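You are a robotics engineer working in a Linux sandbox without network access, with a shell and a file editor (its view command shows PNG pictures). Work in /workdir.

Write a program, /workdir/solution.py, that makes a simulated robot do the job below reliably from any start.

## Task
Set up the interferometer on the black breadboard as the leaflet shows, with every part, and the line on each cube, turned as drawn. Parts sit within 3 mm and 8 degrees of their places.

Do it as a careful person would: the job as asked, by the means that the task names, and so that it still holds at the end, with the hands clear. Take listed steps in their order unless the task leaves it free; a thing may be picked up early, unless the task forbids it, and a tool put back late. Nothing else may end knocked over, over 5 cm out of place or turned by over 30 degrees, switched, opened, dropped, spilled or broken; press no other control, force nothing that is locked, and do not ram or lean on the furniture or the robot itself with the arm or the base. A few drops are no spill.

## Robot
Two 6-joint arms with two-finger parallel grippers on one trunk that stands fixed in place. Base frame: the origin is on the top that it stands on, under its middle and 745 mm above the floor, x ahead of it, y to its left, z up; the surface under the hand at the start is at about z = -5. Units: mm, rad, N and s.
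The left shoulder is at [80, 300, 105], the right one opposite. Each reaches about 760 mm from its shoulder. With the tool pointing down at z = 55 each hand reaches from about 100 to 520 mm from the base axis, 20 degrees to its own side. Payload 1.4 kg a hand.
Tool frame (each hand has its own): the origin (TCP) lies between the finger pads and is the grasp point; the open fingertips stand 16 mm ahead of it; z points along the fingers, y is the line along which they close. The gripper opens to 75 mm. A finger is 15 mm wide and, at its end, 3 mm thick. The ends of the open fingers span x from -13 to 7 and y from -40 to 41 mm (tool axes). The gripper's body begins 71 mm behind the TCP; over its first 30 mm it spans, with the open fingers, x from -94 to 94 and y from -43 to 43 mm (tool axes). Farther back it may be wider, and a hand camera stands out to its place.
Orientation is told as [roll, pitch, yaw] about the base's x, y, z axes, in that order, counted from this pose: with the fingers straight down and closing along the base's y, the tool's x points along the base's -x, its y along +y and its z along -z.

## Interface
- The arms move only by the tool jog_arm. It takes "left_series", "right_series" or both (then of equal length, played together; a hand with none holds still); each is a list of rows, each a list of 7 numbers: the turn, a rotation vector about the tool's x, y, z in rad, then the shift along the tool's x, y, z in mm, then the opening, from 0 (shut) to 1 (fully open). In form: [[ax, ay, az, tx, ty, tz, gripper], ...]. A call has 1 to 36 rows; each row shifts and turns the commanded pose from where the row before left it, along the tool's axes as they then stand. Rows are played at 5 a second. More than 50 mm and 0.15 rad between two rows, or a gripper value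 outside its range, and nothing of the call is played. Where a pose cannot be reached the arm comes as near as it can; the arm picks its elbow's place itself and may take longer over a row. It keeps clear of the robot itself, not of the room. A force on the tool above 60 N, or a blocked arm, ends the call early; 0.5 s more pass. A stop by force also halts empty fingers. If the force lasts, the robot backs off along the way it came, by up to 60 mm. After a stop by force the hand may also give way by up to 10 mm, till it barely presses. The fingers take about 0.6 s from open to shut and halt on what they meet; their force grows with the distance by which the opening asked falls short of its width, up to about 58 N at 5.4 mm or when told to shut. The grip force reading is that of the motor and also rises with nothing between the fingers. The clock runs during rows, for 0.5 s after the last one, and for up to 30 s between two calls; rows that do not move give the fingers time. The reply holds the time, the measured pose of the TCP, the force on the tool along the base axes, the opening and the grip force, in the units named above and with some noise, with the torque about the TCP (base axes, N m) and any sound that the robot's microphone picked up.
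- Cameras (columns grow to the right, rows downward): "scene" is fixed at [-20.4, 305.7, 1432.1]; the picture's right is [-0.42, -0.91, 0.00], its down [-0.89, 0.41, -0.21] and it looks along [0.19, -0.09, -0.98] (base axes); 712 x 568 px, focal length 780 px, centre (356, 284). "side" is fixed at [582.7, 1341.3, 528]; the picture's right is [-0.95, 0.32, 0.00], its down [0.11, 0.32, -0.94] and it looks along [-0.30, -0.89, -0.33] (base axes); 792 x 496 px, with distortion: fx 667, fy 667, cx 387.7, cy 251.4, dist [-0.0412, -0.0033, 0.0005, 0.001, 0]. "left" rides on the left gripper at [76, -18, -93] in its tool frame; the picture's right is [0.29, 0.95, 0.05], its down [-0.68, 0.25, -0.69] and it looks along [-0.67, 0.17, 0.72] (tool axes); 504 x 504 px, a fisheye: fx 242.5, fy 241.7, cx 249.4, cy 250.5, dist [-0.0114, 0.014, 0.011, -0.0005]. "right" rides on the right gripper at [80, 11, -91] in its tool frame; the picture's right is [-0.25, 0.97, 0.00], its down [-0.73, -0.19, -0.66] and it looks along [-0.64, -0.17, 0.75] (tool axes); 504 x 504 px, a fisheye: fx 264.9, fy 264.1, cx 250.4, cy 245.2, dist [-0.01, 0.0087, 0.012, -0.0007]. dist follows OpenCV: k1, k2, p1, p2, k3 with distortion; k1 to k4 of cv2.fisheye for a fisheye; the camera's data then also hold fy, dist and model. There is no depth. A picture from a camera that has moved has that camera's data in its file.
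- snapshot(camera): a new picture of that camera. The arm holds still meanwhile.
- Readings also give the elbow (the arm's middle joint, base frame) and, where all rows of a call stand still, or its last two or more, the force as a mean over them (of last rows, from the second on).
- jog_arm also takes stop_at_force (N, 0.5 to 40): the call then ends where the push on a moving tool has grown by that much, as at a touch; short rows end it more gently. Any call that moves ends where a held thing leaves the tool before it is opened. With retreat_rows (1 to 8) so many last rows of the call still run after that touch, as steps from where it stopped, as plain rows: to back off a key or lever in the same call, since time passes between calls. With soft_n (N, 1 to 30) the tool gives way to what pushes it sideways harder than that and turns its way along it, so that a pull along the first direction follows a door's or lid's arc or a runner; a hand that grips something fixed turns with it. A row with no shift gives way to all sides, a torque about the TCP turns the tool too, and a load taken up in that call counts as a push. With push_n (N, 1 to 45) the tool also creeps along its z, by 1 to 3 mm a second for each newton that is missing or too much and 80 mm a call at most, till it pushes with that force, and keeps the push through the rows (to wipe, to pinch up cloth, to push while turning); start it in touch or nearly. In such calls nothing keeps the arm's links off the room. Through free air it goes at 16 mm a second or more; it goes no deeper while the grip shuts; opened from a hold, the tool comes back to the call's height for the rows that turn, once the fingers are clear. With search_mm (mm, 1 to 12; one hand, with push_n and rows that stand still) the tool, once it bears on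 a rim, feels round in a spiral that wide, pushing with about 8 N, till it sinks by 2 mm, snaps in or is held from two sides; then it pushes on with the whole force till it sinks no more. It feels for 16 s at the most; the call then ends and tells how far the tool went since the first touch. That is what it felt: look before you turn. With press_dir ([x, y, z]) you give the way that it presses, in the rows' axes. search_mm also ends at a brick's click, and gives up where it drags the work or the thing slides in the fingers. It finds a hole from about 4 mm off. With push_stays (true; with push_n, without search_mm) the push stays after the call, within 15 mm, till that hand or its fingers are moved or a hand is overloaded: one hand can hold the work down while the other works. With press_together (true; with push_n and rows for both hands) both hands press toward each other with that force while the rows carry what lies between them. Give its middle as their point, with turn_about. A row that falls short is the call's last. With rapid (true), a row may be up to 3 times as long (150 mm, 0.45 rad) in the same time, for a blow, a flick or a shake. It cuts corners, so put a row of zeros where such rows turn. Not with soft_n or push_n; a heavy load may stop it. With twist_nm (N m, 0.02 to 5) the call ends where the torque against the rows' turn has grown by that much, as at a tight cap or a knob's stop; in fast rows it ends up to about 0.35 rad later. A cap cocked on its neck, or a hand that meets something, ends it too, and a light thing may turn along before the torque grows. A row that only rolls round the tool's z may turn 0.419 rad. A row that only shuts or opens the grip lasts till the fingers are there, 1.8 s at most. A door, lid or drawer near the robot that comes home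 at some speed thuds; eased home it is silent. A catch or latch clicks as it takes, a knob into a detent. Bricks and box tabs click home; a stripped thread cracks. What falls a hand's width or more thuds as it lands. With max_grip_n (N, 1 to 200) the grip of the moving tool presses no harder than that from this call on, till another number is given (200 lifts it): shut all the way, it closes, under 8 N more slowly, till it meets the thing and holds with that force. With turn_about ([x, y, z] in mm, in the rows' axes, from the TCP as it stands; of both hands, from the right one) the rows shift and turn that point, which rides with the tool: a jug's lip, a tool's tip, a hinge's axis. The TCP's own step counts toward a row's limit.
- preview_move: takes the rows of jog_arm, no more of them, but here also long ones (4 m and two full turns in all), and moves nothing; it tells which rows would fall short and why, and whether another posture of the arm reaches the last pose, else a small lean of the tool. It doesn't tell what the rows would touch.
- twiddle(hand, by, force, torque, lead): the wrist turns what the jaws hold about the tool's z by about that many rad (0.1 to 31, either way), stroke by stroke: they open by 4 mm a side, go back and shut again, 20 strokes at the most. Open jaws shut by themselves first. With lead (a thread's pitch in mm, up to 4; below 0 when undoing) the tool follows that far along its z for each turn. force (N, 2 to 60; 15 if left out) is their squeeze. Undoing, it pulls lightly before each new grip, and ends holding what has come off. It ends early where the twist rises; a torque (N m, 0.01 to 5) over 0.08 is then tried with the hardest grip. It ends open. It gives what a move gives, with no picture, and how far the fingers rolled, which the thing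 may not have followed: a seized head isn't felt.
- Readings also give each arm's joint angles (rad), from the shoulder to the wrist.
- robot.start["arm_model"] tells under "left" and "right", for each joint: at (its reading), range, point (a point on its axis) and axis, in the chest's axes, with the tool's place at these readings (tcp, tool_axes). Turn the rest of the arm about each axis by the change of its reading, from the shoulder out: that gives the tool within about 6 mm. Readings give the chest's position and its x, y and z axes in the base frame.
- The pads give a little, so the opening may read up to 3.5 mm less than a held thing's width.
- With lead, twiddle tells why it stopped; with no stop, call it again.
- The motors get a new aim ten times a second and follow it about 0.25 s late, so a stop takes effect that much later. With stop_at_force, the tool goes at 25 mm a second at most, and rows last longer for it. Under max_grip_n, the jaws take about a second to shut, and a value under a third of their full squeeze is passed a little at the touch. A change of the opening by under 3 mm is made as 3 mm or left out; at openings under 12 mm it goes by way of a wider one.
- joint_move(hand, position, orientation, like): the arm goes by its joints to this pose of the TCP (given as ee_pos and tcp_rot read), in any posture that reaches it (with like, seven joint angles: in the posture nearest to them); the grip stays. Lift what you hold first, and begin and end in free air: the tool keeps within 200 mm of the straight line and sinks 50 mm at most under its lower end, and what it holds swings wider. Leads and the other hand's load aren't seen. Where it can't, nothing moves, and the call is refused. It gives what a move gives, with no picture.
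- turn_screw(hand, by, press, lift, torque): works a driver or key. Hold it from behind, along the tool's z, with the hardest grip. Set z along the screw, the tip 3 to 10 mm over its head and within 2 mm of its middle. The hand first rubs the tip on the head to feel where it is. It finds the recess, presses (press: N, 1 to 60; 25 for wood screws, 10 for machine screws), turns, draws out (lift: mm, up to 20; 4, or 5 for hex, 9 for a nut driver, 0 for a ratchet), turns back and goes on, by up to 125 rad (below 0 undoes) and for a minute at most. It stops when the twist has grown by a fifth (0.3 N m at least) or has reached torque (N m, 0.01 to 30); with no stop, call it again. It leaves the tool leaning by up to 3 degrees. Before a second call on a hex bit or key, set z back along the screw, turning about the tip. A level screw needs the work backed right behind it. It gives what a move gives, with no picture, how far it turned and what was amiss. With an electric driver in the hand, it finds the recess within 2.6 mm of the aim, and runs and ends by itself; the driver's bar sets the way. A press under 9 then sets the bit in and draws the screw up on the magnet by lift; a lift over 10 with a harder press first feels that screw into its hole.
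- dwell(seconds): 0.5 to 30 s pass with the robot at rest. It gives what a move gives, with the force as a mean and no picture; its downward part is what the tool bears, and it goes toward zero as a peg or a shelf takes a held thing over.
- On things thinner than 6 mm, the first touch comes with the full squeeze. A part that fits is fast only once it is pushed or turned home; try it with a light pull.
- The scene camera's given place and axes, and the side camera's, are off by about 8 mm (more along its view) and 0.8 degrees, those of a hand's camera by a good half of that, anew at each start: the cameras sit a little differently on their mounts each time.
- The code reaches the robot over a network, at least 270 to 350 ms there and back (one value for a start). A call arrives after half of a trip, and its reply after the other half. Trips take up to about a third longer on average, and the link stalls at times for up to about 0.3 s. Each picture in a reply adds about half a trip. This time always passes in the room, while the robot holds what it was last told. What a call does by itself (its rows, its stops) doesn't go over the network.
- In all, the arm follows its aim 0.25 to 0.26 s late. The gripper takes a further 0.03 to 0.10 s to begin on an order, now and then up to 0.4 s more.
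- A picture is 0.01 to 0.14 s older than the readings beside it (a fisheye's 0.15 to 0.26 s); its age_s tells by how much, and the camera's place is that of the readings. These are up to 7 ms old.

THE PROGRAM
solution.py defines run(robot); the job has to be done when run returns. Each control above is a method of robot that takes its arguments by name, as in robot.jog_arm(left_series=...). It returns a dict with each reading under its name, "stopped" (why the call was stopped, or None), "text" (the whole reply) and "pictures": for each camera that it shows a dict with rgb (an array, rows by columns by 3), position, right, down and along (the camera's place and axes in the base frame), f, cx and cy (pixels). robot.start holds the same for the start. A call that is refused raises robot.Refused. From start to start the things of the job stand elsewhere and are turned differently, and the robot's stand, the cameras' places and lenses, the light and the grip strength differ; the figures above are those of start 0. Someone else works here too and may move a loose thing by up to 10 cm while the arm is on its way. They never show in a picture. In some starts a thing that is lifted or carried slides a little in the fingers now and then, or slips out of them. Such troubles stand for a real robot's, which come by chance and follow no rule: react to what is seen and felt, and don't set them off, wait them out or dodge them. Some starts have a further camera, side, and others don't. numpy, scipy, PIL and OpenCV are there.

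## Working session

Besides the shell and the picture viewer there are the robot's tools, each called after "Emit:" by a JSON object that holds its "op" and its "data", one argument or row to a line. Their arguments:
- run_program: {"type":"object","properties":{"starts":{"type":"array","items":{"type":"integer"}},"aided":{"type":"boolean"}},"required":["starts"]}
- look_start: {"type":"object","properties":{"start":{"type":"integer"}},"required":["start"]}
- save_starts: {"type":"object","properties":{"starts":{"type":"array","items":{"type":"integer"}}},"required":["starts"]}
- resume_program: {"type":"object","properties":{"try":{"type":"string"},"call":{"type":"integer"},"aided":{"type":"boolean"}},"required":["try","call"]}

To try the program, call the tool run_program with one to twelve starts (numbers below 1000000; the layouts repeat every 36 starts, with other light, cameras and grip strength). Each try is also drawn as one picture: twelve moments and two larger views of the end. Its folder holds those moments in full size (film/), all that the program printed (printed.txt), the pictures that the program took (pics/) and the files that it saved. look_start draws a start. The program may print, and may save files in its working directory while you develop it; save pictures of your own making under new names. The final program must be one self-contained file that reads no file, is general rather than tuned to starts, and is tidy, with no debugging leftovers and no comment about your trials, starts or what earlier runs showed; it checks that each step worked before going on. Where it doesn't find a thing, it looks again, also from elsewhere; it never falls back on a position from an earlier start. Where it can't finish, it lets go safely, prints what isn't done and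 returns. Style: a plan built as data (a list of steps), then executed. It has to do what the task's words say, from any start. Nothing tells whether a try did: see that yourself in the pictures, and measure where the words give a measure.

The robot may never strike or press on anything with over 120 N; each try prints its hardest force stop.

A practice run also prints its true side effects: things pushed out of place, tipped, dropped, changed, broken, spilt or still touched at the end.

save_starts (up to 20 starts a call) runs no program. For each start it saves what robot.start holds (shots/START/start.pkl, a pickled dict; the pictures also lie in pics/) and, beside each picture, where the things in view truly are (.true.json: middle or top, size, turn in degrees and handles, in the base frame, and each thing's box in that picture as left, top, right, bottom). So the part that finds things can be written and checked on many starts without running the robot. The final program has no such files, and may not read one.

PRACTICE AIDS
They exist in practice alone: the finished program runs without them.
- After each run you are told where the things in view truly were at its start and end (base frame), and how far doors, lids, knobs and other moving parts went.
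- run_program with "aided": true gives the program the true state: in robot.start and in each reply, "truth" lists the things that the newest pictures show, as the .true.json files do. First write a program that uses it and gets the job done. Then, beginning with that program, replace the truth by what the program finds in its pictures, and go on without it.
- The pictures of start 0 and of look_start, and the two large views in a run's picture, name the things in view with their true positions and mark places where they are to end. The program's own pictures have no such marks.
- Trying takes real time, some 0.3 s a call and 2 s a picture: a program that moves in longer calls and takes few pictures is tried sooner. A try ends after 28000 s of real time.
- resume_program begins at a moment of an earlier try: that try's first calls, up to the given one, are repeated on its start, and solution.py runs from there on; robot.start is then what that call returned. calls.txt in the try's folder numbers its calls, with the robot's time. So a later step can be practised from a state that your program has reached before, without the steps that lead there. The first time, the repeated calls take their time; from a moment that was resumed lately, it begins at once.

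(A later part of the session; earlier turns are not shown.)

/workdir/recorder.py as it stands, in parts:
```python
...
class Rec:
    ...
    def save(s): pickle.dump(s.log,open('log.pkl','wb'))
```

Emit:
{"op": "run_program", "data": {
  "starts": [1173,1211,1239,1258]
}}

```text
start 1173: the program ran to its end; ended at 1544 s after 762 calls; force stops 0; side effects: none; picture: runs/045_start1173/film.png
truly, at the start (base frame, mm): diode laser middle [248.0, 342.0, 39.0], turned 98.0 degrees; expander lens middle [149.0, 202.0, 40.0], turned -62.0 degrees; cube platform middle [304.0, -170.0, 28.0], turned 112.0 degrees; cube platform middle [72.0, 101.0, 28.0], turned 155.0 degrees; steering mirror middle [334.0, -285.0, 40.0], turned 179.0 degrees; steering mirror middle [273.0, -257.0, 40.0], turned -160.0 degrees; phase plate holder middle [229.0, 536.0, 27.0], turned 145.0 degrees; fringe screen middle [264.0, 428.0, 47.0], turned 100.0 degrees; beam trap middle [382.0, 93.0, 39.0], turned -117.0 degrees; beam splitter cube middle [86.0, -15.0, 11.0], turned -178.0 degrees; beam splitter cube middle [354.0, -177.0, 11.0], turned -172.0 degrees; phase plate middle [391.0, 253.0, 25.0], turned 177.0 degrees; objective cell middle [417.0, -304.0, 8.0], turned -96.0 degrees; phase plate stand middle [391.0, 253.0, 6.0], turned -3.0 degrees; target cell middle [342.0, -368.0, 8.0], turned -78.0 degrees; cage rod middle [333.0, -440.0, 63.0], turned -95.0 degrees
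truly, at the end (base frame, mm): diode laser middle [192.0, 290.0, 55.0], turned -85.0 degrees; expander lens middle [195.0, 232.0, 56.0], turned -1.0 degrees; cube platform middle [289.0, 60.0, 44.0], turned 5.0 degrees; cube platform middle [199.0, 173.0, 44.0], turned 94.0 degrees; steering mirror middle [284.0, 180.0, 56.0], turned -42.0 degrees; steering mirror middle [205.0, 53.0, 56.0], turned 138.0 degrees; phase plate holder middle [286.0, 119.0, 43.0], turned 4.0 degrees; fringe screen middle [292.0, 1.0, 59.0], turned 3.0 degrees; beam trap middle [347.0, 64.0, 54.0], turned -85.0 degrees; beam splitter cube middle [199.0, 172.0, 81.0], turned -86.0 degrees; beam splitter cube middle [290.0, 61.0, 81.0], turned -85.0 degrees; phase plate middle [285.0, 119.0, 83.0], turned -176.0 degrees; cage rod middle [204.0, -430.0, 63.0], turned -95.0 degrees; cage rod middle [247.0, -434.0, 63.0], turned -95.0 degrees; cage rod middle [290.0, -437.0, 63.0], turned -95.0 degrees; cage base middle [275.0, -620.0, 10.0], turned -105.0 degrees
Setback: the left arm was stopped: stopped in row 7 (left hand): the held thing left the tool; the commanded pose is now the measured one.
All parts are seated as drawn.

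start 1211: the program ran to its end; ended at 1076 s after 534 calls; force stops 0; side effects: none; picture: runs/045_start1211/film.png
truly, at the start (base frame, mm): diode laser middle [463.0, 78.0, 45.0], turned 92.0 degrees; expander lens middle [249.0, 538.0, 46.0], turned -125.0 degrees; cube platform middle [423.0, 258.0, 33.0], turned 63.0 degrees; cube platform middle [254.0, -136.0, 33.0], turned -110.0 degrees; steering mirror middle [453.0, 341.0, 46.0], turned 66.0 degrees; steering mirror middle [516.0, 464.0, 46.0], turned -3.0 degrees; phase plate holder middle [465.0, -160.0, 32.0], turned -84.0 degrees; fringe screen middle [316.0, 444.0, 54.0], turned 74.0 degrees; beam trap middle [171.0, -124.0, 45.0], turned 175.0 degrees; beam splitter cube middle [328.0, -228.0, 13.0], turned -59.0 degrees; beam splitter cube middle [285.0, -187.0, 13.0], turned -5.0 degrees; phase plate middle [365.0, -171.0, 29.0], turned -101.0 degrees; objective cell middle [417.0, -292.0, 9.0], turned -78.0 degrees; cage rod middle [385.0, -398.0, 67.0], turned -88.0 degrees; cage rod middle [429.0, -397.0, 67.0], turned -88.0 degrees; target cell middle [363.0, -269.0, 9.0], turned -145.0 degrees
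truly, at the end (base frame, mm): diode laser middle [198.0, 339.0, 63.0], turned -88.0 degrees; expander lens middle [201.0, 274.0, 64.0], turned -179.0 degrees; cube platform middle [203.0, 207.0, 51.0], turned 1.0 degrees; cube platform middle [301.0, 78.0, 51.0], turned -90.0 degrees; steering mirror middle [206.0, 72.0, 64.0], turned 137.0 degrees; steering mirror middle [298.0, 213.0, 64.0], turned -44.0 degrees; phase plate holder middle [299.0, 144.0, 50.0], turned -178.0 degrees; fringe screen middle [304.0, 11.0, 67.0], turned 2.0 degrees; beam trap middle [367.0, 80.0, 62.0], turned -88.0 degrees; beam splitter cube middle [302.0, 78.0, 92.0], turned -90.0 degrees; beam splitter cube middle [203.0, 208.0, 92.0], turned 91.0 degrees; phase plate middle [299.0, 144.0, 95.0], turned -177.0 degrees; cage plate middle [194.0, -712.0, 5.0], turned -32.0 degrees; cage base middle [266.0, -591.0, 11.0], turned -74.0 degrees; cage rod middle [296.0, -401.0, 67.0], turned -88.0 degrees; cage rod middle [340.0, -400.0, 67.0], turned -88.0 degrees
All parts are seated as drawn.

start 1239: the program ran to its end; ended at 2417 s after 1106 calls; force stops 0; side effects: none; picture: runs/045_start1239/film.png
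truly, at the start (base frame, mm): diode laser middle [464.0, -62.0, 32.0], turned 135.0 degrees; expander lens middle [250.0, -473.0, 34.0], turned -36.0 degrees; cube platform middle [251.0, 324.0, 22.0], turned 173.0 degrees; cube platform middle [466.0, 310.0, 22.0], turned 133.0 degrees; steering mirror middle [114.0, -3.0, 34.0], turned 36.0 degrees; steering mirror middle [501.0, -131.0, 34.0], turned 153.0 degrees; phase plate holder middle [80.0, 120.0, 21.0], turned 102.0 degrees; fringe screen middle [326.0, 191.0, 41.0], turned -62.0 degrees; beam trap middle [490.0, 31.0, 32.0], turned 126.0 degrees; beam splitter cube middle [513.0, -302.0, 3.0], turned -91.0 degrees; beam splitter cube middle [328.0, -384.0, 3.0], turned 149.0 degrees; phase plate middle [482.0, -377.0, 18.0], turned 53.0 degrees; post stand middle [337.0, -304.0, 15.0], turned -75.0 degrees; post stand middle [326.0, 191.0, 5.0], turned -94.0 degrees; phase plate stand middle [482.0, -377.0, -1.0], turned -125.0 degrees; objective cell middle [380.0, -511.0, 0.0], turned -86.0 degrees
truly, at the end (base frame, mm): diode laser middle [247.0, 101.0, 49.0], turned -98.0 degrees; expander lens middle [243.0, 42.0, 50.0], turned -2.0 degrees; cube platform middle [318.0, -145.0, 38.0], turned -4.0 degrees; cube platform middle [240.0, -20.0, 38.0], turned 85.0 degrees; steering mirror middle [327.0, -22.0, 50.0], turned -48.0 degrees; steering mirror middle [231.0, -142.0, 50.0], turned 132.0 degrees; phase plate holder middle [322.0, -85.0, 37.0], turned 177.0 degrees; fringe screen middle [315.0, -206.0, 53.0], turned 177.0 degrees; beam trap middle [378.0, -149.0, 48.0], turned -91.0 degrees; beam splitter cube middle [318.0, -145.0, 75.0], turned -94.0 degrees; beam splitter cube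 middle [241.0, -20.0, 75.0], turned 85.0 degrees; phase plate middle [322.0, -85.0, 78.0], turned -3.0 degrees; lamp puck middle [149.0, -554.0, 5.0], turned -146.0 degrees; cage rod middle [243.0, -637.0, 61.0], turned -106.0 degrees; cage rod middle [287.0, -650.0, 61.0], turned -106.0 degrees; target cell middle [258.0, -532.0, 0.0], turned -137.0 degrees
Setback: the left arm was stopped: stopped in row 7 (left hand): the held thing left the tool; the commanded pose is now the measured one.
Setback: the fingers didn't close on the laser.
Setback: the right arm can't go straight there.
While carrying the mirror: the left arm was stopped: out of reach.
All parts are seated as drawn.

start 1258: the program ran to its end; ended at 1769 s after 837 calls; force stops 0; side effects: none; picture: runs/045_start1258/film.png
truly, at the start (base frame, mm): diode laser middle [463.0, 173.0, 34.0], turned 161.0 degrees; expander lens middle [185.0, 91.0, 36.0], turned 148.0 degrees; cube platform middle [227.0, -214.0, 23.0], turned 147.0 degrees; cube platform middle [-2.0, -98.0, 23.0], turned -23.0 degrees; steering mirror middle [538.0, 158.0, 36.0], turned 162.0 degrees; steering mirror middle [455.0, 80.0, 36.0], turned 36.0 degrees; phase plate holder middle [399.0, 361.0, 22.0], turned -15.0 degrees; fringe screen middle [356.0, 449.0, 43.0], turned 77.0 degrees; beam trap middle [423.0, -241.0, 34.0], turned 23.0 degrees; beam splitter cube middle [505.0, -14.0, 4.0], turned -24.0 degrees; beam splitter cube middle [299.0, -187.0, 4.0], turned 180.0 degrees; phase plate middle [361.0, -239.0, 19.0], turned 96.0 degrees; phase plate stand middle [361.0, -239.0, -1.0], turned -84.0 degrees; objective cell middle [345.0, -360.0, 0.0], turned -115.0 degrees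; cage rod middle [294.0, -450.0, 64.0], turned -84.0 degrees; target cell middle [259.0, -371.0, 0.0], turned -155.0 degrees
truly, at the end (base frame, mm): diode laser middle [270.0, 305.0, 51.0], turned -97.0 degrees; expander lens middle [264.0, 242.0, 53.0], turned 175.0 degrees; cube platform middle [257.0, 179.0, 40.0], turned 83.0 degrees; cube platform middle [332.0, 44.0, 40.0], turned -6.0 degrees; steering mirror middle [348.0, 172.0, 53.0], turned -51.0 degrees; steering mirror middle [242.0, 51.0, 53.0], turned 129.0 degrees; phase plate holder middle [339.0, 107.0, 39.0], turned -7.0 degrees; fringe screen middle [326.0, -20.0, 56.0], turned -5.0 degrees; beam trap middle [394.0, 38.0, 51.0], turned -97.0 degrees; beam splitter cube middle [332.0, 44.0, 79.0], turned -96.0 degrees; beam splitter cube middle [256.0, 179.0, 79.0], turned -97.0 degrees; phase plate middle [339.0, 107.0, 82.0], turned -7.0 degrees; cage rod middle [150.0, -464.0, 64.0], turned -84.0 degrees; cage rod middle [198.0, -460.0, 64.0], turned -84.0 degrees; cage rod middle [246.0, -455.0, 64.0], turned -84.0 degrees; cage plate middle [127.0, -774.0, -3.0], turned -105.0 degrees
Setback: the right arm was stopped: stopped in row 8 (right hand): the held thing left the tool; the commanded pose is now the measured one.
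Setback: the cube has slipped out of the fingers.
Setback: something is in the way of the hand at the cube.
All parts are seated as drawn.
```

```bash
cd /workdir && cat > ends.txt <<'E'
1173 192 290 55 -85 195 232 56 -1 289 60 44 5 199 173 44 94 284 180 56 -42 205 53 56 138 286 119 43 4 292 1 59 3 347 64 54 -85 199 172 81 -86 290 61 81 -85 285 119 83 -176
1211 198 339 63 -88 201 274 64 -179 203 207 51 1 301 78 51 -90 206 72 64 137 298 213 64 -44 299 144 50 -178 304 11 67 2 367 80 62 -88 302 78 92 -90 203 208 92 91 299 144 95 -177
1239 247 101 49 -98 243 42 50 -2 318 -145 38 -4 240 -20 38 85 327 -22 50 -48 231 -142 50 132 322 -85 37 177 315 -206 53 177 378 -149 48 -91 318 -145 75 -94 241 -20 75 85 322 -85 78 -3
1258 270 305 51 -97 264 242 53 175 257 179 40 83 332 44 40 -6 348 172 53 -51 242 51 53 129 339 107 39 -7 326 -20 56 -5 394 38 51 -97 332 44 79 -96 256 179 79 -97 339 107 82 -7
E
python3 judge.py
```

```text
1173 scale 0.945 max xy 1.2 mm max z 0.6 mm max turn 4.6 deg [ 1 -5  1  0 -1 -1  0 -1  1  0  1  0]
1211 scale 1.066 max xy 0.7 mm max z 0.4 mm max turn 2.2 deg [ 0 -1 -1 -2  0 -1  0  0  0 -2 -1  1]
1239 scale 0.972 max xy 1.1 mm max z 0.4 mm max turn 4.8 deg [-5  1 -1 -2  0  0  0  0  2 -1 -2  0]
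1258 scale 1.016 max xy 1.0 mm max z 0.5 mm max turn 1.1 deg [-1  1 -1  0  0  0 -1  1 -1  0 -1 -1]
```

View /workdir/runs/045_start1239/film.png

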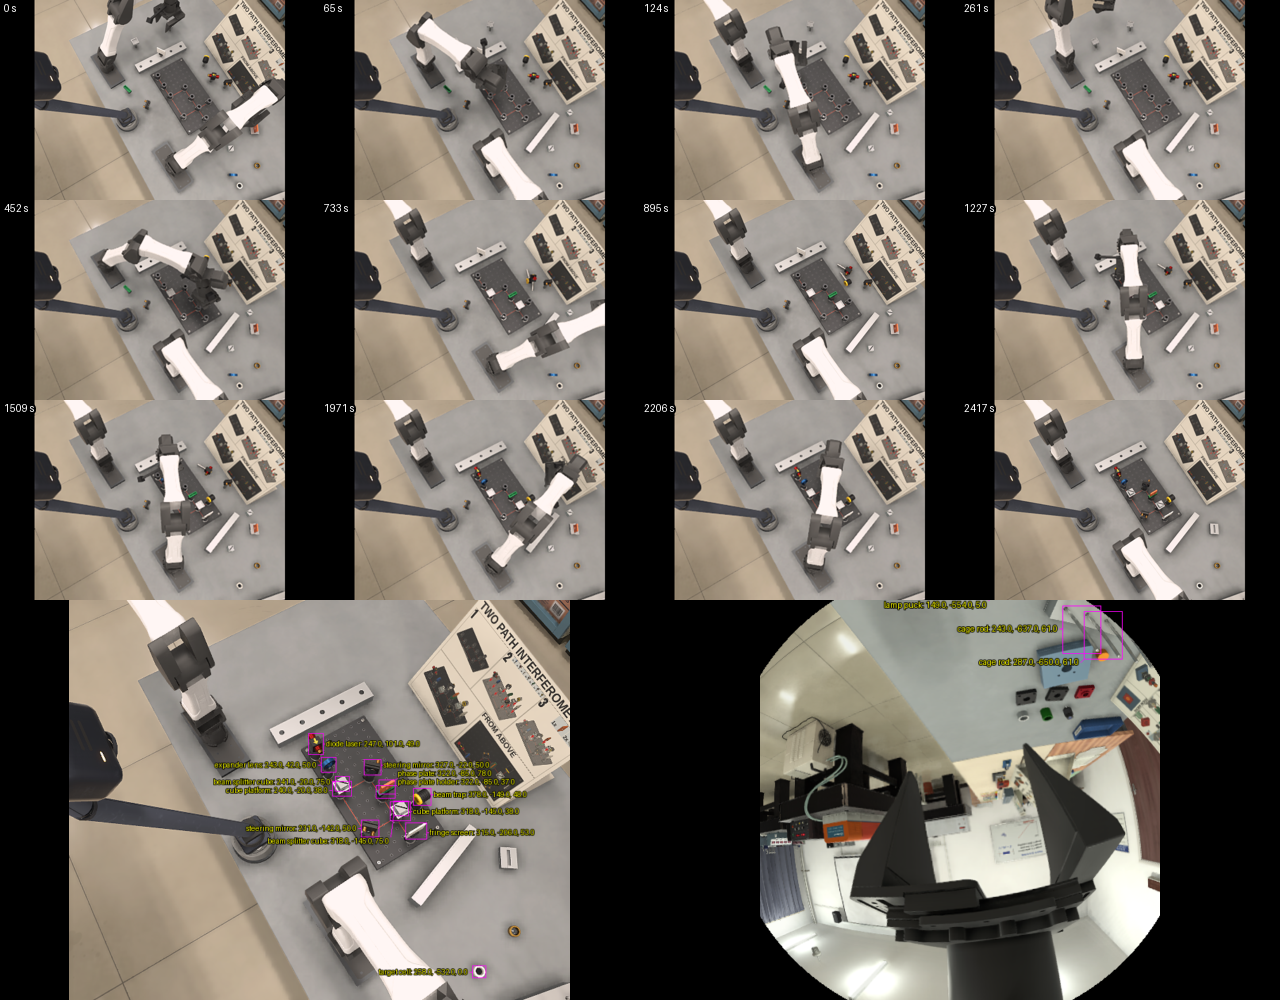

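```bash
cd /workdir && for s in 1173 1239 1258; do echo == $s; ls runs/045_start$s/pics | grep scene | grep png | tr '\n' ' '; echo; grep -n -i 'left the tool\|thud' runs/045_start$s/calls.txt | cut -c1-200; done; head -5 runs/045_start1239/calls.txt | cut -c1-200; ls runs/045_start1239/pics | wc -l;  ls runs/045_start1239/film
```

```text
== 1173
000_scene.png 005_scene.png 403_scene.png 795_scene.png 
== 1239
000_scene.png 005_scene.png 1027_scene.png 1154_scene.png 321_scene.png 455_scene.png 802_scene.png 922_scene.png 
== 1258
000_scene.png 005_scene.png 415_scene.png 687_scene.png 758_scene.png 819_scene.png 886_scene.png 
1 5.3 s jog_arm
2 10.8 s jog_arm
3 11.2 s snapshot
4 13.5 s preview_move
5 20.1 s jog_arm
500
00_0s.png
01_65s.png
02_124s.png
03_261s.png
04_452s.png
05_733s.png
06_895s.png
07_1227s.png
08_1509s.png
09_1971s.png
10_2206s.png
11_2417s.png
```

Emit:
{"op": "run_program", "data": {
  "starts": [1269,1309,1323,1372]
}}

```text
start 1269: the program ran to its end; ended at 1329 s after 615 calls; force stops 0; side effects: none; picture: runs/046_start1269/film.png
truly, at the start (base frame, mm): diode laser middle [398.0, 211.0, 31.0], turned -102.0 degrees; expander lens middle [418.0, 6.0, 33.0], turned 62.0 degrees; cube platform middle [347.0, -139.0, 21.0], turned -72.0 degrees; cube platform middle [591.0, -215.0, 21.0], turned 68.0 degrees; steering mirror middle [144.0, 16.0, 33.0], turned 32.0 degrees; steering mirror middle [371.0, 377.0, 33.0], turned -25.0 degrees; phase plate holder middle [177.0, 201.0, 20.0], turned 1.0 degrees; fringe screen middle [288.0, 294.0, 39.0], turned -136.0 degrees; beam trap middle [114.0, -108.0, 31.0], turned -94.0 degrees; beam splitter cube middle [382.0, -357.0, 3.0], turned 107.0 degrees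; beam splitter cube middle [461.0, -103.0, 3.0], turned 123.0 degrees; phase plate middle [313.0, -291.0, 18.0], turned 99.0 degrees; phase plate stand middle [313.0, -291.0, -1.0], turned -81.0 degrees; post stand middle [288.0, 294.0, 5.0], turned -83.0 degrees; post stand middle [329.0, -206.0, 5.0], turned -86.0 degrees; target cell middle [343.0, -408.0, 0.0], turned -84.0 degrees
truly, at the end (base frame, mm): diode laser middle [221.0, 179.0, 47.0], turned -85.0 degrees; expander lens middle [225.0, 120.0, 48.0], turned -175.0 degrees; cube platform middle [229.0, 62.0, 37.0], turned -87.0 degrees; cube platform middle [319.0, -50.0, 37.0], turned 94.0 degrees; steering mirror middle [313.0, 69.0, 48.0], turned -40.0 degrees; steering mirror middle [235.0, -57.0, 48.0], turned 138.0 degrees; phase plate holder middle [315.0, 8.0, 36.0], turned 4.0 degrees; fringe screen middle [323.0, -109.0, 51.0], turned -176.0 degrees; beam trap middle [376.0, -46.0, 47.0], turned -86.0 degrees; beam splitter cube middle [229.0, 61.0, 73.0], turned 93.0 degrees; beam splitter cube middle [319.0, -51.0, 73.0], turned 93.0 degrees; phase plate middle [316.0, 9.0, 76.0], turned -176.0 degrees; cage rod middle [294.0, -537.0, 60.0], turned -97.0 degrees; cage rod middle [339.0, -543.0, 60.0], turned -97.0 degrees; lamp puck middle [241.0, -427.0, 5.0], turned -99.0 degrees; cage rod middle [384.0, -549.0, 60.0], turned -97.0 degrees
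Setback: a part hasn't been found.
All parts are seated as drawn.

start 1309: the program ran to its end; ended at 1306 s after 650 calls; force stops 0; side effects: none; picture: runs/046_start1309/film.png
truly, at the start (base frame, mm): diode laser middle [450.0, -168.0, 33.0], turned -81.0 degrees; expander lens middle [122.0, -49.0, 34.0], turned 170.0 degrees; cube platform middle [390.0, 279.0, 23.0], turned 99.0 degrees; cube platform middle [405.0, 487.0, 23.0], turned 29.0 degrees; steering mirror middle [429.0, 153.0, 34.0], turned 88.0 degrees; steering mirror middle [171.0, -140.0, 34.0], turned 120.0 degrees; phase plate holder middle [140.0, 460.0, 22.0], turned -175.0 degrees; fringe screen middle [351.0, 420.0, 41.0], turned -79.0 degrees; beam trap middle [411.0, 342.0, 33.0], turned -109.0 degrees; beam splitter cube middle [288.0, -128.0, 5.0], turned -127.0 degrees; beam splitter cube middle [350.0, -253.0, 5.0], turned 42.0 degrees; phase plate middle [372.0, -187.0, 19.0], turned 84.0 degrees; cage rod middle [379.0, -371.0, 59.0], turned -76.0 degrees; objective cell middle [406.0, -298.0, 3.0], turned -38.0 degrees; cage rod middle [338.0, -381.0, 59.0], turned -76.0 degrees; cage rod middle [297.0, -393.0, 59.0], turned -76.0 degrees
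truly, at the end (base frame, mm): diode laser middle [223.0, 338.0, 48.0], turned -91.0 degrees; expander lens middle [221.0, 282.0, 50.0], turned -2.0 degrees; cube platform middle [221.0, 224.0, 38.0], turned 177.0 degrees; cube platform middle [300.0, 107.0, 38.0], turned -2.0 degrees; steering mirror middle [217.0, 107.0, 50.0], turned 134.0 degrees; steering mirror middle [303.0, 224.0, 50.0], turned -46.0 degrees; phase plate holder middle [301.0, 165.0, 37.0], turned 179.0 degrees; fringe screen middle [299.0, 49.0, 52.0], turned 178.0 degrees; beam trap middle [357.0, 106.0, 48.0], turned -87.0 degrees; beam splitter cube middle [299.0, 107.0, 74.0], turned -92.0 degrees; beam splitter cube middle [221.0, 225.0, 74.0], turned -93.0 degrees; phase plate middle [301.0, 165.0, 77.0], turned 179.0 degrees; cage base middle [200.0, -542.0, 5.0], turned -89.0 degrees; cage plate middle [201.0, -722.0, -1.0], turned -42.0 degrees; cage rod middle [254.0, -402.0, 59.0], turned -76.0 degrees
All parts are seated as drawn.

start 1323: the program ran to its end; ended at 1112 s after 534 calls; force stops 0; side effects: none; picture: runs/046_start1323/film.png
truly, at the start (base frame, mm): diode laser middle [338.0, 196.0, 34.0], turned -83.0 degrees; expander lens middle [432.0, 481.0, 35.0], turned 76.0 degrees; cube platform middle [42.0, 691.0, 23.0], turned -3.0 degrees; cube platform middle [280.0, 309.0, 23.0], turned 140.0 degrees; steering mirror middle [471.0, 556.0, 35.0], turned -68.0 degrees; steering mirror middle [383.0, 100.0, 35.0], turned 11.0 degrees; phase plate holder middle [70.0, 640.0, 22.0], turned 163.0 degrees; fringe screen middle [365.0, 737.0, 42.0], turned -54.0 degrees; beam trap middle [318.0, 882.0, 34.0], turned 151.0 degrees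; beam splitter cube middle [146.0, 209.0, 5.0], turned 54.0 degrees; beam splitter cube middle [220.0, 98.0, 5.0], turned -92.0 degrees; phase plate middle [421.0, 349.0, 20.0], turned -74.0 degrees; post stand middle [382.0, 273.0, 7.0], turned -91.0 degrees; phase plate stand middle [421.0, 349.0, 1.0], turned 106.0 degrees; head plate middle [434.0, -366.0, 2.0], turned -77.0 degrees; cage plate middle [324.0, -336.0, -1.0], turned -107.0 degrees
truly, at the end (base frame, mm): diode laser middle [221.0, 667.0, 50.0], turned -92.0 degrees; expander lens middle [220.0, 608.0, 51.0], turned -1.0 degrees; cube platform middle [301.0, 429.0, 39.0], turned -93.0 degrees; cube platform middle [220.0, 549.0, 39.0], turned 179.0 degrees; steering mirror middle [305.0, 550.0, 51.0], turned -46.0 degrees; steering mirror middle [216.0, 428.0, 51.0], turned 136.0 degrees; phase plate holder middle [302.0, 488.0, 38.0], turned -1.0 degrees; fringe screen middle [301.0, 369.0, 54.0], turned 179.0 degrees; beam trap middle [360.0, 428.0, 49.0], turned -92.0 degrees; beam splitter cube middle [220.0, 549.0, 76.0], turned -91.0 degrees; beam splitter cube middle [301.0, 428.0, 76.0], turned -93.0 degrees; phase plate middle [303.0, 488.0, 79.0], turned 179.0 degrees; cage plate middle [171.0, -377.0, -1.0], turned -68.0 degrees
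All parts are seated as drawn.

start 1372: the program ran to its end; ended at 1247 s after 603 calls; force stops 0; side effects: none; picture: runs/046_start1372/film.png
truly, at the start (base frame, mm): diode laser middle [455.0, -151.0, 35.0], turned 58.0 degrees; expander lens middle [363.0, -264.0, 37.0], turned 62.0 degrees; cube platform middle [500.0, 348.0, 24.0], turned 125.0 degrees; cube platform middle [450.0, 247.0, 24.0], turned 53.0 degrees; steering mirror middle [216.0, 47.0, 37.0], turned -119.0 degrees; steering mirror middle [493.0, 463.0, 37.0], turned -100.0 degrees; phase plate holder middle [437.0, 59.0, 23.0], turned 145.0 degrees; fringe screen middle [275.0, 416.0, 44.0], turned -135.0 degrees; beam trap middle [572.0, -243.0, 35.0], turned -150.0 degrees; beam splitter cube middle [366.0, -163.0, 5.0], turned 158.0 degrees; beam splitter cube middle [162.0, -150.0, 5.0], turned -83.0 degrees; phase plate middle [514.0, 190.0, 21.0], turned -55.0 degrees; objective cell middle [426.0, -267.0, 2.0], turned -132.0 degrees; cage rod middle [400.0, -409.0, 55.0], turned -100.0 degrees; cage rod middle [359.0, -402.0, 55.0], turned -100.0 degrees; cage rod middle [441.0, -416.0, 55.0], turned -100.0 degrees
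truly, at the end (base frame, mm): diode laser middle [261.0, 326.0, 52.0], turned -92.0 degrees; expander lens middle [258.0, 263.0, 54.0], turned 177.0 degrees; cube platform middle [339.0, 71.0, 41.0], turned -3.0 degrees; cube platform middle [256.0, 201.0, 41.0], turned -1.0 degrees; steering mirror middle [249.0, 72.0, 54.0], turned 133.0 degrees; steering mirror middle [346.0, 199.0, 54.0], turned -47.0 degrees; phase plate holder middle [342.0, 134.0, 40.0], turned 177.0 degrees; fringe screen middle [337.0, 8.0, 57.0], turned 178.0 degrees; beam trap middle [402.0, 69.0, 52.0], turned -92.0 degrees; beam splitter cube middle [256.0, 201.0, 80.0], turned -91.0 degrees; beam splitter cube middle [340.0, 71.0, 80.0], turned 87.0 degrees; phase plate middle [342.0, 134.0, 83.0], turned -3.0 degrees; cage plate middle [180.0, -686.0, -2.0], turned -133.0 degrees; cage base middle [239.0, -555.0, 4.0], turned -99.0 degrees; cage rod middle [317.0, -393.0, 55.0], turned -100.0 degrees; post stand middle [275.0, 416.0, 7.0], turned -94.0 degrees
All parts are seated as drawn.
```

```bash
cd /workdir && cat >> ends.txt <<'E'
1269 221 179 47 -85 225 120 48 -175 229 62 37 -87 319 -50 37 94 313 69 48 -40 235 -57 48 138 315 8 36 4 323 -109 51 -176 376 -46 47 -86 229 61 73 93 319 -51 73 93 316 9 76 -176
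1309 223 338 48 -91 221 282 50 -2 221 224 38 177 300 107 38 -2 217 107 50 134 303 224 50 -46 301 165 37 179 299 49 52 178 357 106 48 -87 299 107 74 -92 221 225 74 -93 301 165 77 179
1323 221 667 50 -92 220 608 51 -1 301 429 39 -93 220 549 39 179 305 550 51 -46 216 428 51 136 302 488 38 -1 301 369 54 179 360 428 49 -92 220 549 76 -91 301 428 76 -93 303 488 79 179
1372 261 326 52 -92 258 263 54 177 339 71 41 -3 256 201 41 -1 249 72 54 133 346 199 54 -47 342 134 40 177 337 8 57 178 402 69 52 -92 256 201 80 -91 340 71 80 87 342 134 83 -3
E
python3 judge.py
python3 - <<'E'
from PIL import Image,ImageDraw
import glob
rows=[]
for run,names in (('045_start1173',['005','403']),('045_start1239',['005','321','455','802']),('045_start1258',['005','415','687','758']),('046_start1269',None)):
    fs=sorted(glob.glob(f'runs/{run}/pics/*_scene.png'))
    fs=[f for f in fs if f.split('/')[-1].split('_')[0] in names] if names else fs[1:3]
    for f in fs:
        im=Image.open(f).convert('RGB').crop((170,40,620,440)).resize((540,480),Image.LANCZOS);ImageDraw.Draw(im).text((4,4),f[5:],fill='red');rows.append(im)
for k in range(2):
    S=Image.new('RGB',(1620,960))
    for i,im in enumerate(rows[6*k:6*k+6]): S.paste(im,(i%3*540,i//3*480))
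    S.save(f'v/incidents{k}.png')
E
```

```text
1173 scale 0.945 max xy 1.2 mm max z 0.6 mm max turn 4.6 deg [ 1 -5  1  0 -1 -1  0 -1  1  0  1  0]
1211 scale 1.066 max xy 0.7 mm max z 0.4 mm max turn 2.2 deg [ 0 -1 -1 -2  0 -1  0  0  0 -2 -1  1]
1239 scale 0.972 max xy 1.1 mm max z 0.4 mm max turn 4.8 deg [-5  1 -1 -2  0  0  0  0  2 -1 -2  0]
1258 scale 1.016 max xy 1.0 mm max z 0.5 mm max turn 1.1 deg [-1  1 -1  0  0  0 -1  1 -1  0 -1 -1]
1269 scale 0.942 max xy 1.0 mm max z 0.3 mm max turn 1.2 deg [ 1  1 -1  0  1 -1  0  0  0 -1 -1  0]
1309 scale 0.925 max xy 1.0 mm max z 0.6 mm max turn 4.0 deg [ 0 -1 -2 -1  0  0  0 -1  4 -1 -2  0]
1323 scale 0.953 max xy 0.8 mm max z 0.5 mm max turn 2.3 deg [-1  0 -2  0  0  2  0  0 -1  0 -2  0]
1372 scale 1.011 max xy 0.8 mm max z 0.5 mm max turn 1.2 deg [ 0 -1 -1  1  0  0 -1  0  0  1 -1 -1]
```

View /workdir/v/incidents0.png

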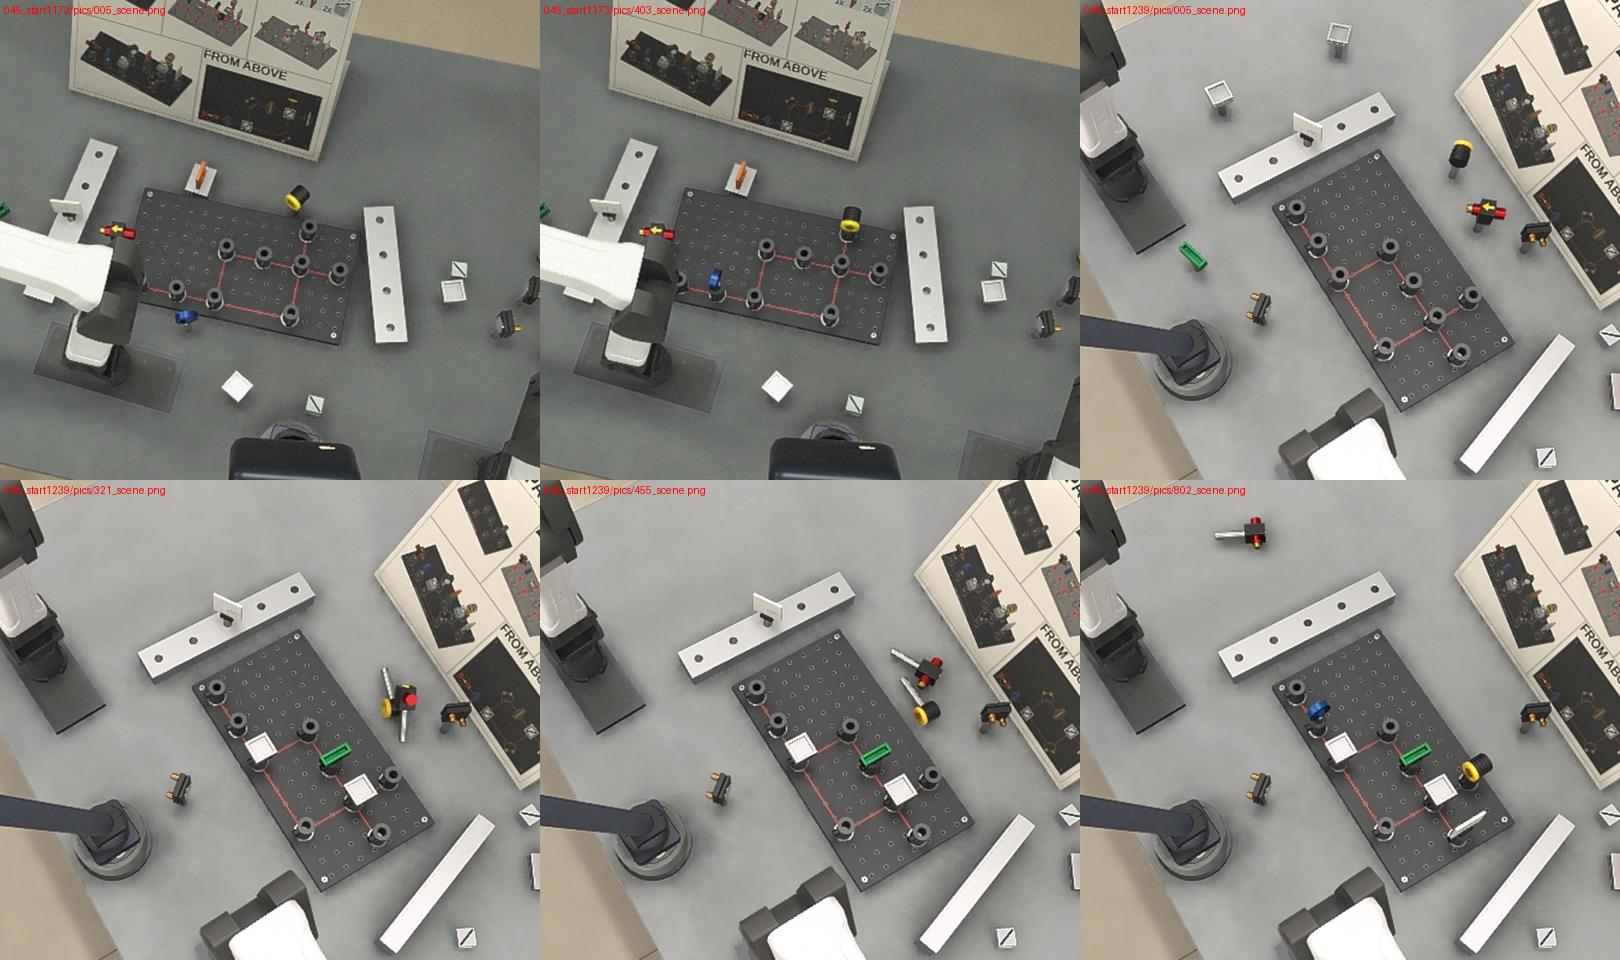

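View /workdir/v/incidents1.png

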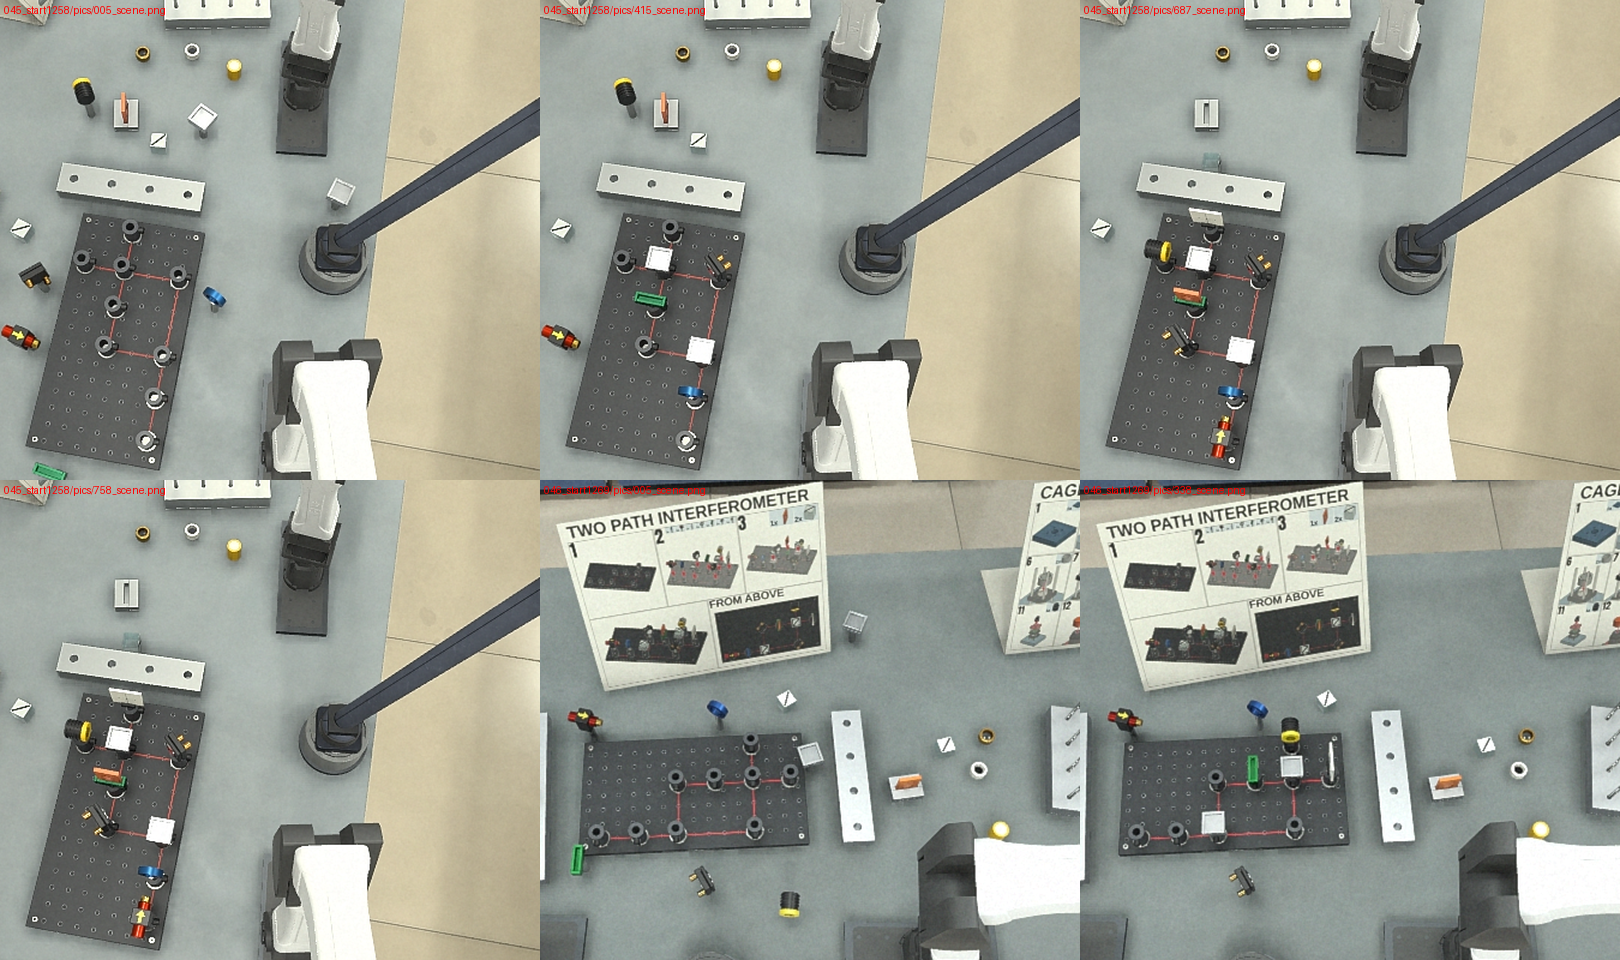

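Emit:
{"op": "run_program", "data": {
  "starts": [1410,1447,1498,1528]
}}

```text
start 1410: the program ran to its end; ended at 1335 s after 655 calls; force stops 0; side effects: none; picture: runs/047_start1410/film.png
truly, at the start (base frame, mm): diode laser middle [207.0, 20.0, 35.0], turned 30.0 degrees; expander lens middle [169.0, 347.0, 36.0], turned 43.0 degrees; cube platform middle [477.0, 114.0, 24.0], turned 167.0 degrees; cube platform middle [474.0, -17.0, 24.0], turned 24.0 degrees; steering mirror middle [584.0, 410.0, 36.0], turned 78.0 degrees; steering mirror middle [150.0, 116.0, 36.0], turned -104.0 degrees; phase plate holder middle [355.0, 567.0, 23.0], turned -55.0 degrees; fringe screen middle [403.0, 447.0, 43.0], turned 153.0 degrees; beam trap middle [421.0, 383.0, 34.0], turned 100.0 degrees; beam splitter cube middle [522.0, -116.0, 6.0], turned -11.0 degrees; beam splitter cube middle [140.0, -116.0, 6.0], turned 44.0 degrees; phase plate middle [291.0, -174.0, 21.0], turned 69.0 degrees; objective cell middle [415.0, -303.0, 3.0], turned -40.0 degrees; target cell middle [312.0, -332.0, 3.0], turned -85.0 degrees; cage rod middle [331.0, -428.0, 60.0], turned -103.0 degrees; cage rod middle [288.0, -417.0, 60.0], turned -103.0 degrees
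truly, at the end (base frame, mm): diode laser middle [266.0, 346.0, 51.0], turned -95.0 degrees; expander lens middle [261.0, 288.0, 52.0], turned -5.0 degrees; cube platform middle [255.0, 229.0, 40.0], turned 176.0 degrees; cube platform middle [327.0, 103.0, 40.0], turned 85.0 degrees; steering mirror middle [339.0, 222.0, 52.0], turned -50.0 degrees; steering mirror middle [242.0, 109.0, 52.0], turned 129.0 degrees; phase plate holder middle [332.0, 162.0, 39.0], turned 168.0 degrees; fringe screen middle [321.0, 43.0, 55.0], turned 175.0 degrees; beam trap middle [385.0, 97.0, 50.0], turned -94.0 degrees; beam splitter cube middle [256.0, 228.0, 77.0], turned 86.0 degrees; beam splitter cube middle [328.0, 103.0, 77.0], turned 85.0 degrees; phase plate middle [333.0, 161.0, 79.0], turned 168.0 degrees; cage plate middle [171.0, -681.0, 0.0], turned -91.0 degrees; cage rod middle [204.0, -397.0, 60.0], turned -103.0 degrees; cage rod middle [246.0, -407.0, 60.0], turned -103.0 degrees; cage base middle [287.0, -562.0, 6.0], turned -148.0 degrees
All parts are seated as drawn.

start 1447: the program ran to its end; ended at 970 s after 508 calls; force stops 0; side effects: none; picture: runs/047_start1447/film.png
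truly, at the start (base frame, mm): diode laser middle [105.0, 60.0, 38.0], turned -110.0 degrees; expander lens middle [377.0, 42.0, 39.0], turned -158.0 degrees; cube platform middle [559.0, 419.0, 27.0], turned 102.0 degrees; cube platform middle [286.0, -121.0, 27.0], turned 159.0 degrees; steering mirror middle [428.0, 441.0, 39.0], turned -23.0 degrees; steering mirror middle [32.0, 442.0, 39.0], turned -28.0 degrees; phase plate holder middle [147.0, -139.0, 26.0], turned -11.0 degrees; fringe screen middle [325.0, 508.0, 46.0], turned -68.0 degrees; beam trap middle [523.0, 503.0, 38.0], turned 0.0 degrees; beam splitter cube middle [142.0, 21.0, 9.0], turned -136.0 degrees; beam splitter cube middle [136.0, 119.0, 9.0], turned 147.0 degrees; phase plate middle [386.0, -103.0, 24.0], turned 79.0 degrees; cage rod middle [268.0, -332.0, 62.0], turned -127.0 degrees; cage rod middle [303.0, -358.0, 62.0], turned -127.0 degrees; cage rod middle [338.0, -384.0, 62.0], turned -127.0 degrees; target cell middle [332.0, -259.0, 6.0], turned -111.0 degrees
truly, at the end (base frame, mm): diode laser middle [224.0, 384.0, 54.0], turned -90.0 degrees; expander lens middle [223.0, 325.0, 56.0], turned 178.0 degrees; cube platform middle [559.0, 419.0, 27.0], turned 102.0 degrees; cube platform middle [222.0, 264.0, 44.0], turned 179.0 degrees; steering mirror middle [218.0, 142.0, 56.0], turned 135.0 degrees; steering mirror middle [308.0, 265.0, 56.0], turned -46.0 degrees; phase plate holder middle [305.0, 203.0, 42.0], turned -2.0 degrees; fringe screen middle [303.0, 81.0, 58.0], turned 179.0 degrees; beam trap middle [364.0, 141.0, 54.0], turned -91.0 degrees; beam splitter cube middle [142.0, 21.0, 9.0], turned -136.0 degrees; beam splitter cube middle [221.0, 264.0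, 81.0], turned -91.0 degrees; phase plate middle [306.0, 202.0, 84.0], turned 178.0 degrees; cage plate middle [174.0, -640.0, 3.0], turned -85.0 degrees; cage plate middle [277.0, -646.0, 3.0], turned -95.0 degrees; cage base middle [290.0, -494.0, 8.0], turned -40.0 degrees; cage rod middle [268.0, -332.0, 62.0], turned -127.0 degrees
Setback: no hand can get at the part.
Setback: no hand can get at the part.
Setback: no hand can get at the part.
Not done: the platform at (100, 12.5), the cube at (100, 12.5).

start 1498: the program ran to its end; ended at 1074 s after 525 calls; force stops 0; side effects: none; picture: runs/047_start1498/film.png
truly, at the start (base frame, mm): diode laser middle [470.0, 493.0, 33.0], turned -160.0 degrees; expander lens middle [249.0, -30.0, 34.0], turned -81.0 degrees; cube platform middle [520.0, -90.0, 22.0], turned 140.0 degrees; cube platform middle [199.0, 252.0, 22.0], turned -6.0 degrees; steering mirror middle [449.0, 191.0, 34.0], turned 130.0 degrees; steering mirror middle [455.0, 274.0, 34.0], turned 69.0 degrees; phase plate holder middle [355.0, -159.0, 21.0], turned -44.0 degrees; fringe screen middle [334.0, 376.0, 40.0], turned 115.0 degrees; beam trap middle [400.0, -211.0, 32.0], turned 158.0 degrees; beam splitter cube middle [179.0, 79.0, 5.0], turned -157.0 degrees; beam splitter cube middle [187.0, -51.0, 5.0], turned -99.0 degrees; phase plate middle [484.0, -192.0, 19.0], turned 98.0 degrees; cage rod middle [423.0, -374.0, 57.0], turned -56.0 degrees; objective cell middle [405.0, -292.0, 2.0], turned -28.0 degrees; cage rod middle [388.0, -397.0, 57.0], turned -56.0 degrees; cage rod middle [353.0, -421.0, 57.0], turned -56.0 degrees
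truly, at the end (base frame, mm): diode laser middle [246.0, 299.0, 48.0], turned -86.0 degrees; expander lens middle [248.0, 242.0, 50.0], turned 3.0 degrees; cube platform middle [338.0, 71.0, 38.0], turned -88.0 degrees; cube platform middle [251.0, 184.0, 38.0], turned 92.0 degrees; steering mirror middle [334.0, 190.0, 50.0], turned -41.0 degrees; steering mirror middle [255.0, 65.0, 50.0], turned 140.0 degrees; phase plate holder middle [335.0, 129.0, 37.0], turned 1.0 degrees; fringe screen middle [341.0, 13.0, 52.0], turned -178.0 degrees; beam trap middle [396.0, 74.0, 48.0], turned -86.0 degrees; beam splitter cube middle [252.0, 184.0, 74.0], turned -88.0 degrees; beam splitter cube middle [339.0, 70.0, 74.0], turned -88.0 degrees; phase plate middle [336.0, 130.0, 77.0], turned 1.0 degrees; cage plate middle [246.0, -741.0, -1.0], turned -115.0 degrees; cage rod middle [318.0, -444.0, 57.0], turned -56.0 degrees; lamp puck middle [237.0, -342.0, 7.0], turned -96.0 degrees; cage rod middle [353.0, -421.0, 57.0], turned -56.0 degrees
All parts are seated as drawn.

start 1528: the program ran to its end; ended at 1573 s after 757 calls; force stops 0; side effects: none; picture: runs/047_start1528/film.png
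truly, at the start (base frame, mm): diode laser middle [424.0, -38.0, 42.0], turned -43.0 degrees; expander lens middle [423.0, -264.0, 43.0], turned 28.0 degrees; cube platform middle [135.0, 108.0, 31.0], turned 76.0 degrees; cube platform middle [405.0, -128.0, 31.0], turned -58.0 degrees; steering mirror middle [-9.0, -388.0, 43.0], turned 103.0 degrees; steering mirror middle [428.0, -320.0, 43.0], turned -139.0 degrees; phase plate holder middle [180.0, 48.0, 30.0], turned -66.0 degrees; fringe screen middle [365.0, 169.0, 50.0], turned -43.0 degrees; beam trap middle [258.0, 250.0, 41.0], turned -12.0 degrees; beam splitter cube middle [114.0, -144.0, 12.0], turned 149.0 degrees; beam splitter cube middle [459.0, -156.0, 12.0], turned 160.0 degrees; phase plate middle [202.0, -418.0, 27.0], turned 125.0 degrees; post stand middle [365.0, 169.0, 14.0], turned -96.0 degrees; post stand middle [259.0, -308.0, 24.0], turned 73.0 degrees; phase plate stand middle [202.0, -418.0, 8.0], turned -55.0 degrees; leaflet middle [614.0, -98.0, 126.0], turned -100.0 degrees
truly, at the end (base frame, mm): diode laser middle [221.0, 80.0, 58.0], turned -96.0 degrees; expander lens middle [214.0, 20.0, 60.0], turned -6.0 degrees; cube platform middle [207.0, -41.0, 47.0], turned 83.0 degrees; cube platform middle [278.0, -173.0, 47.0], turned -99.0 degrees; steering mirror middle [190.0, -165.0, 60.0], turned 127.0 degrees; steering mirror middle [294.0, -49.0, 60.0], turned -51.0 degrees; phase plate holder middle [285.0, -112.0, 46.0], turned 174.0 degrees; fringe screen middle [271.0, -235.0, 63.0], turned 173.0 degrees; beam trap middle [337.0, -180.0, 58.0], turned -98.0 degrees; beam splitter cube middle [277.0, -173.0, 85.0], turned 81.0 degrees; beam splitter cube middle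 [207.0, -41.0, 85.0], turned 83.0 degrees; phase plate middle [286.0, -113.0, 88.0], turned 174.0 degrees; cage rod middle [170.0, -666.0, 63.0], turned -98.0 degrees; cage rod middle [211.0, -672.0, 63.0], turned -98.0 degrees; lamp puck middle [197.0, -585.0, 16.0], turned -79.0 degrees; cage rod middle [253.0, -679.0, 63.0], turned -98.0 degrees
Setback: the platform isn't where it was expected.
All parts are seated as drawn.
```

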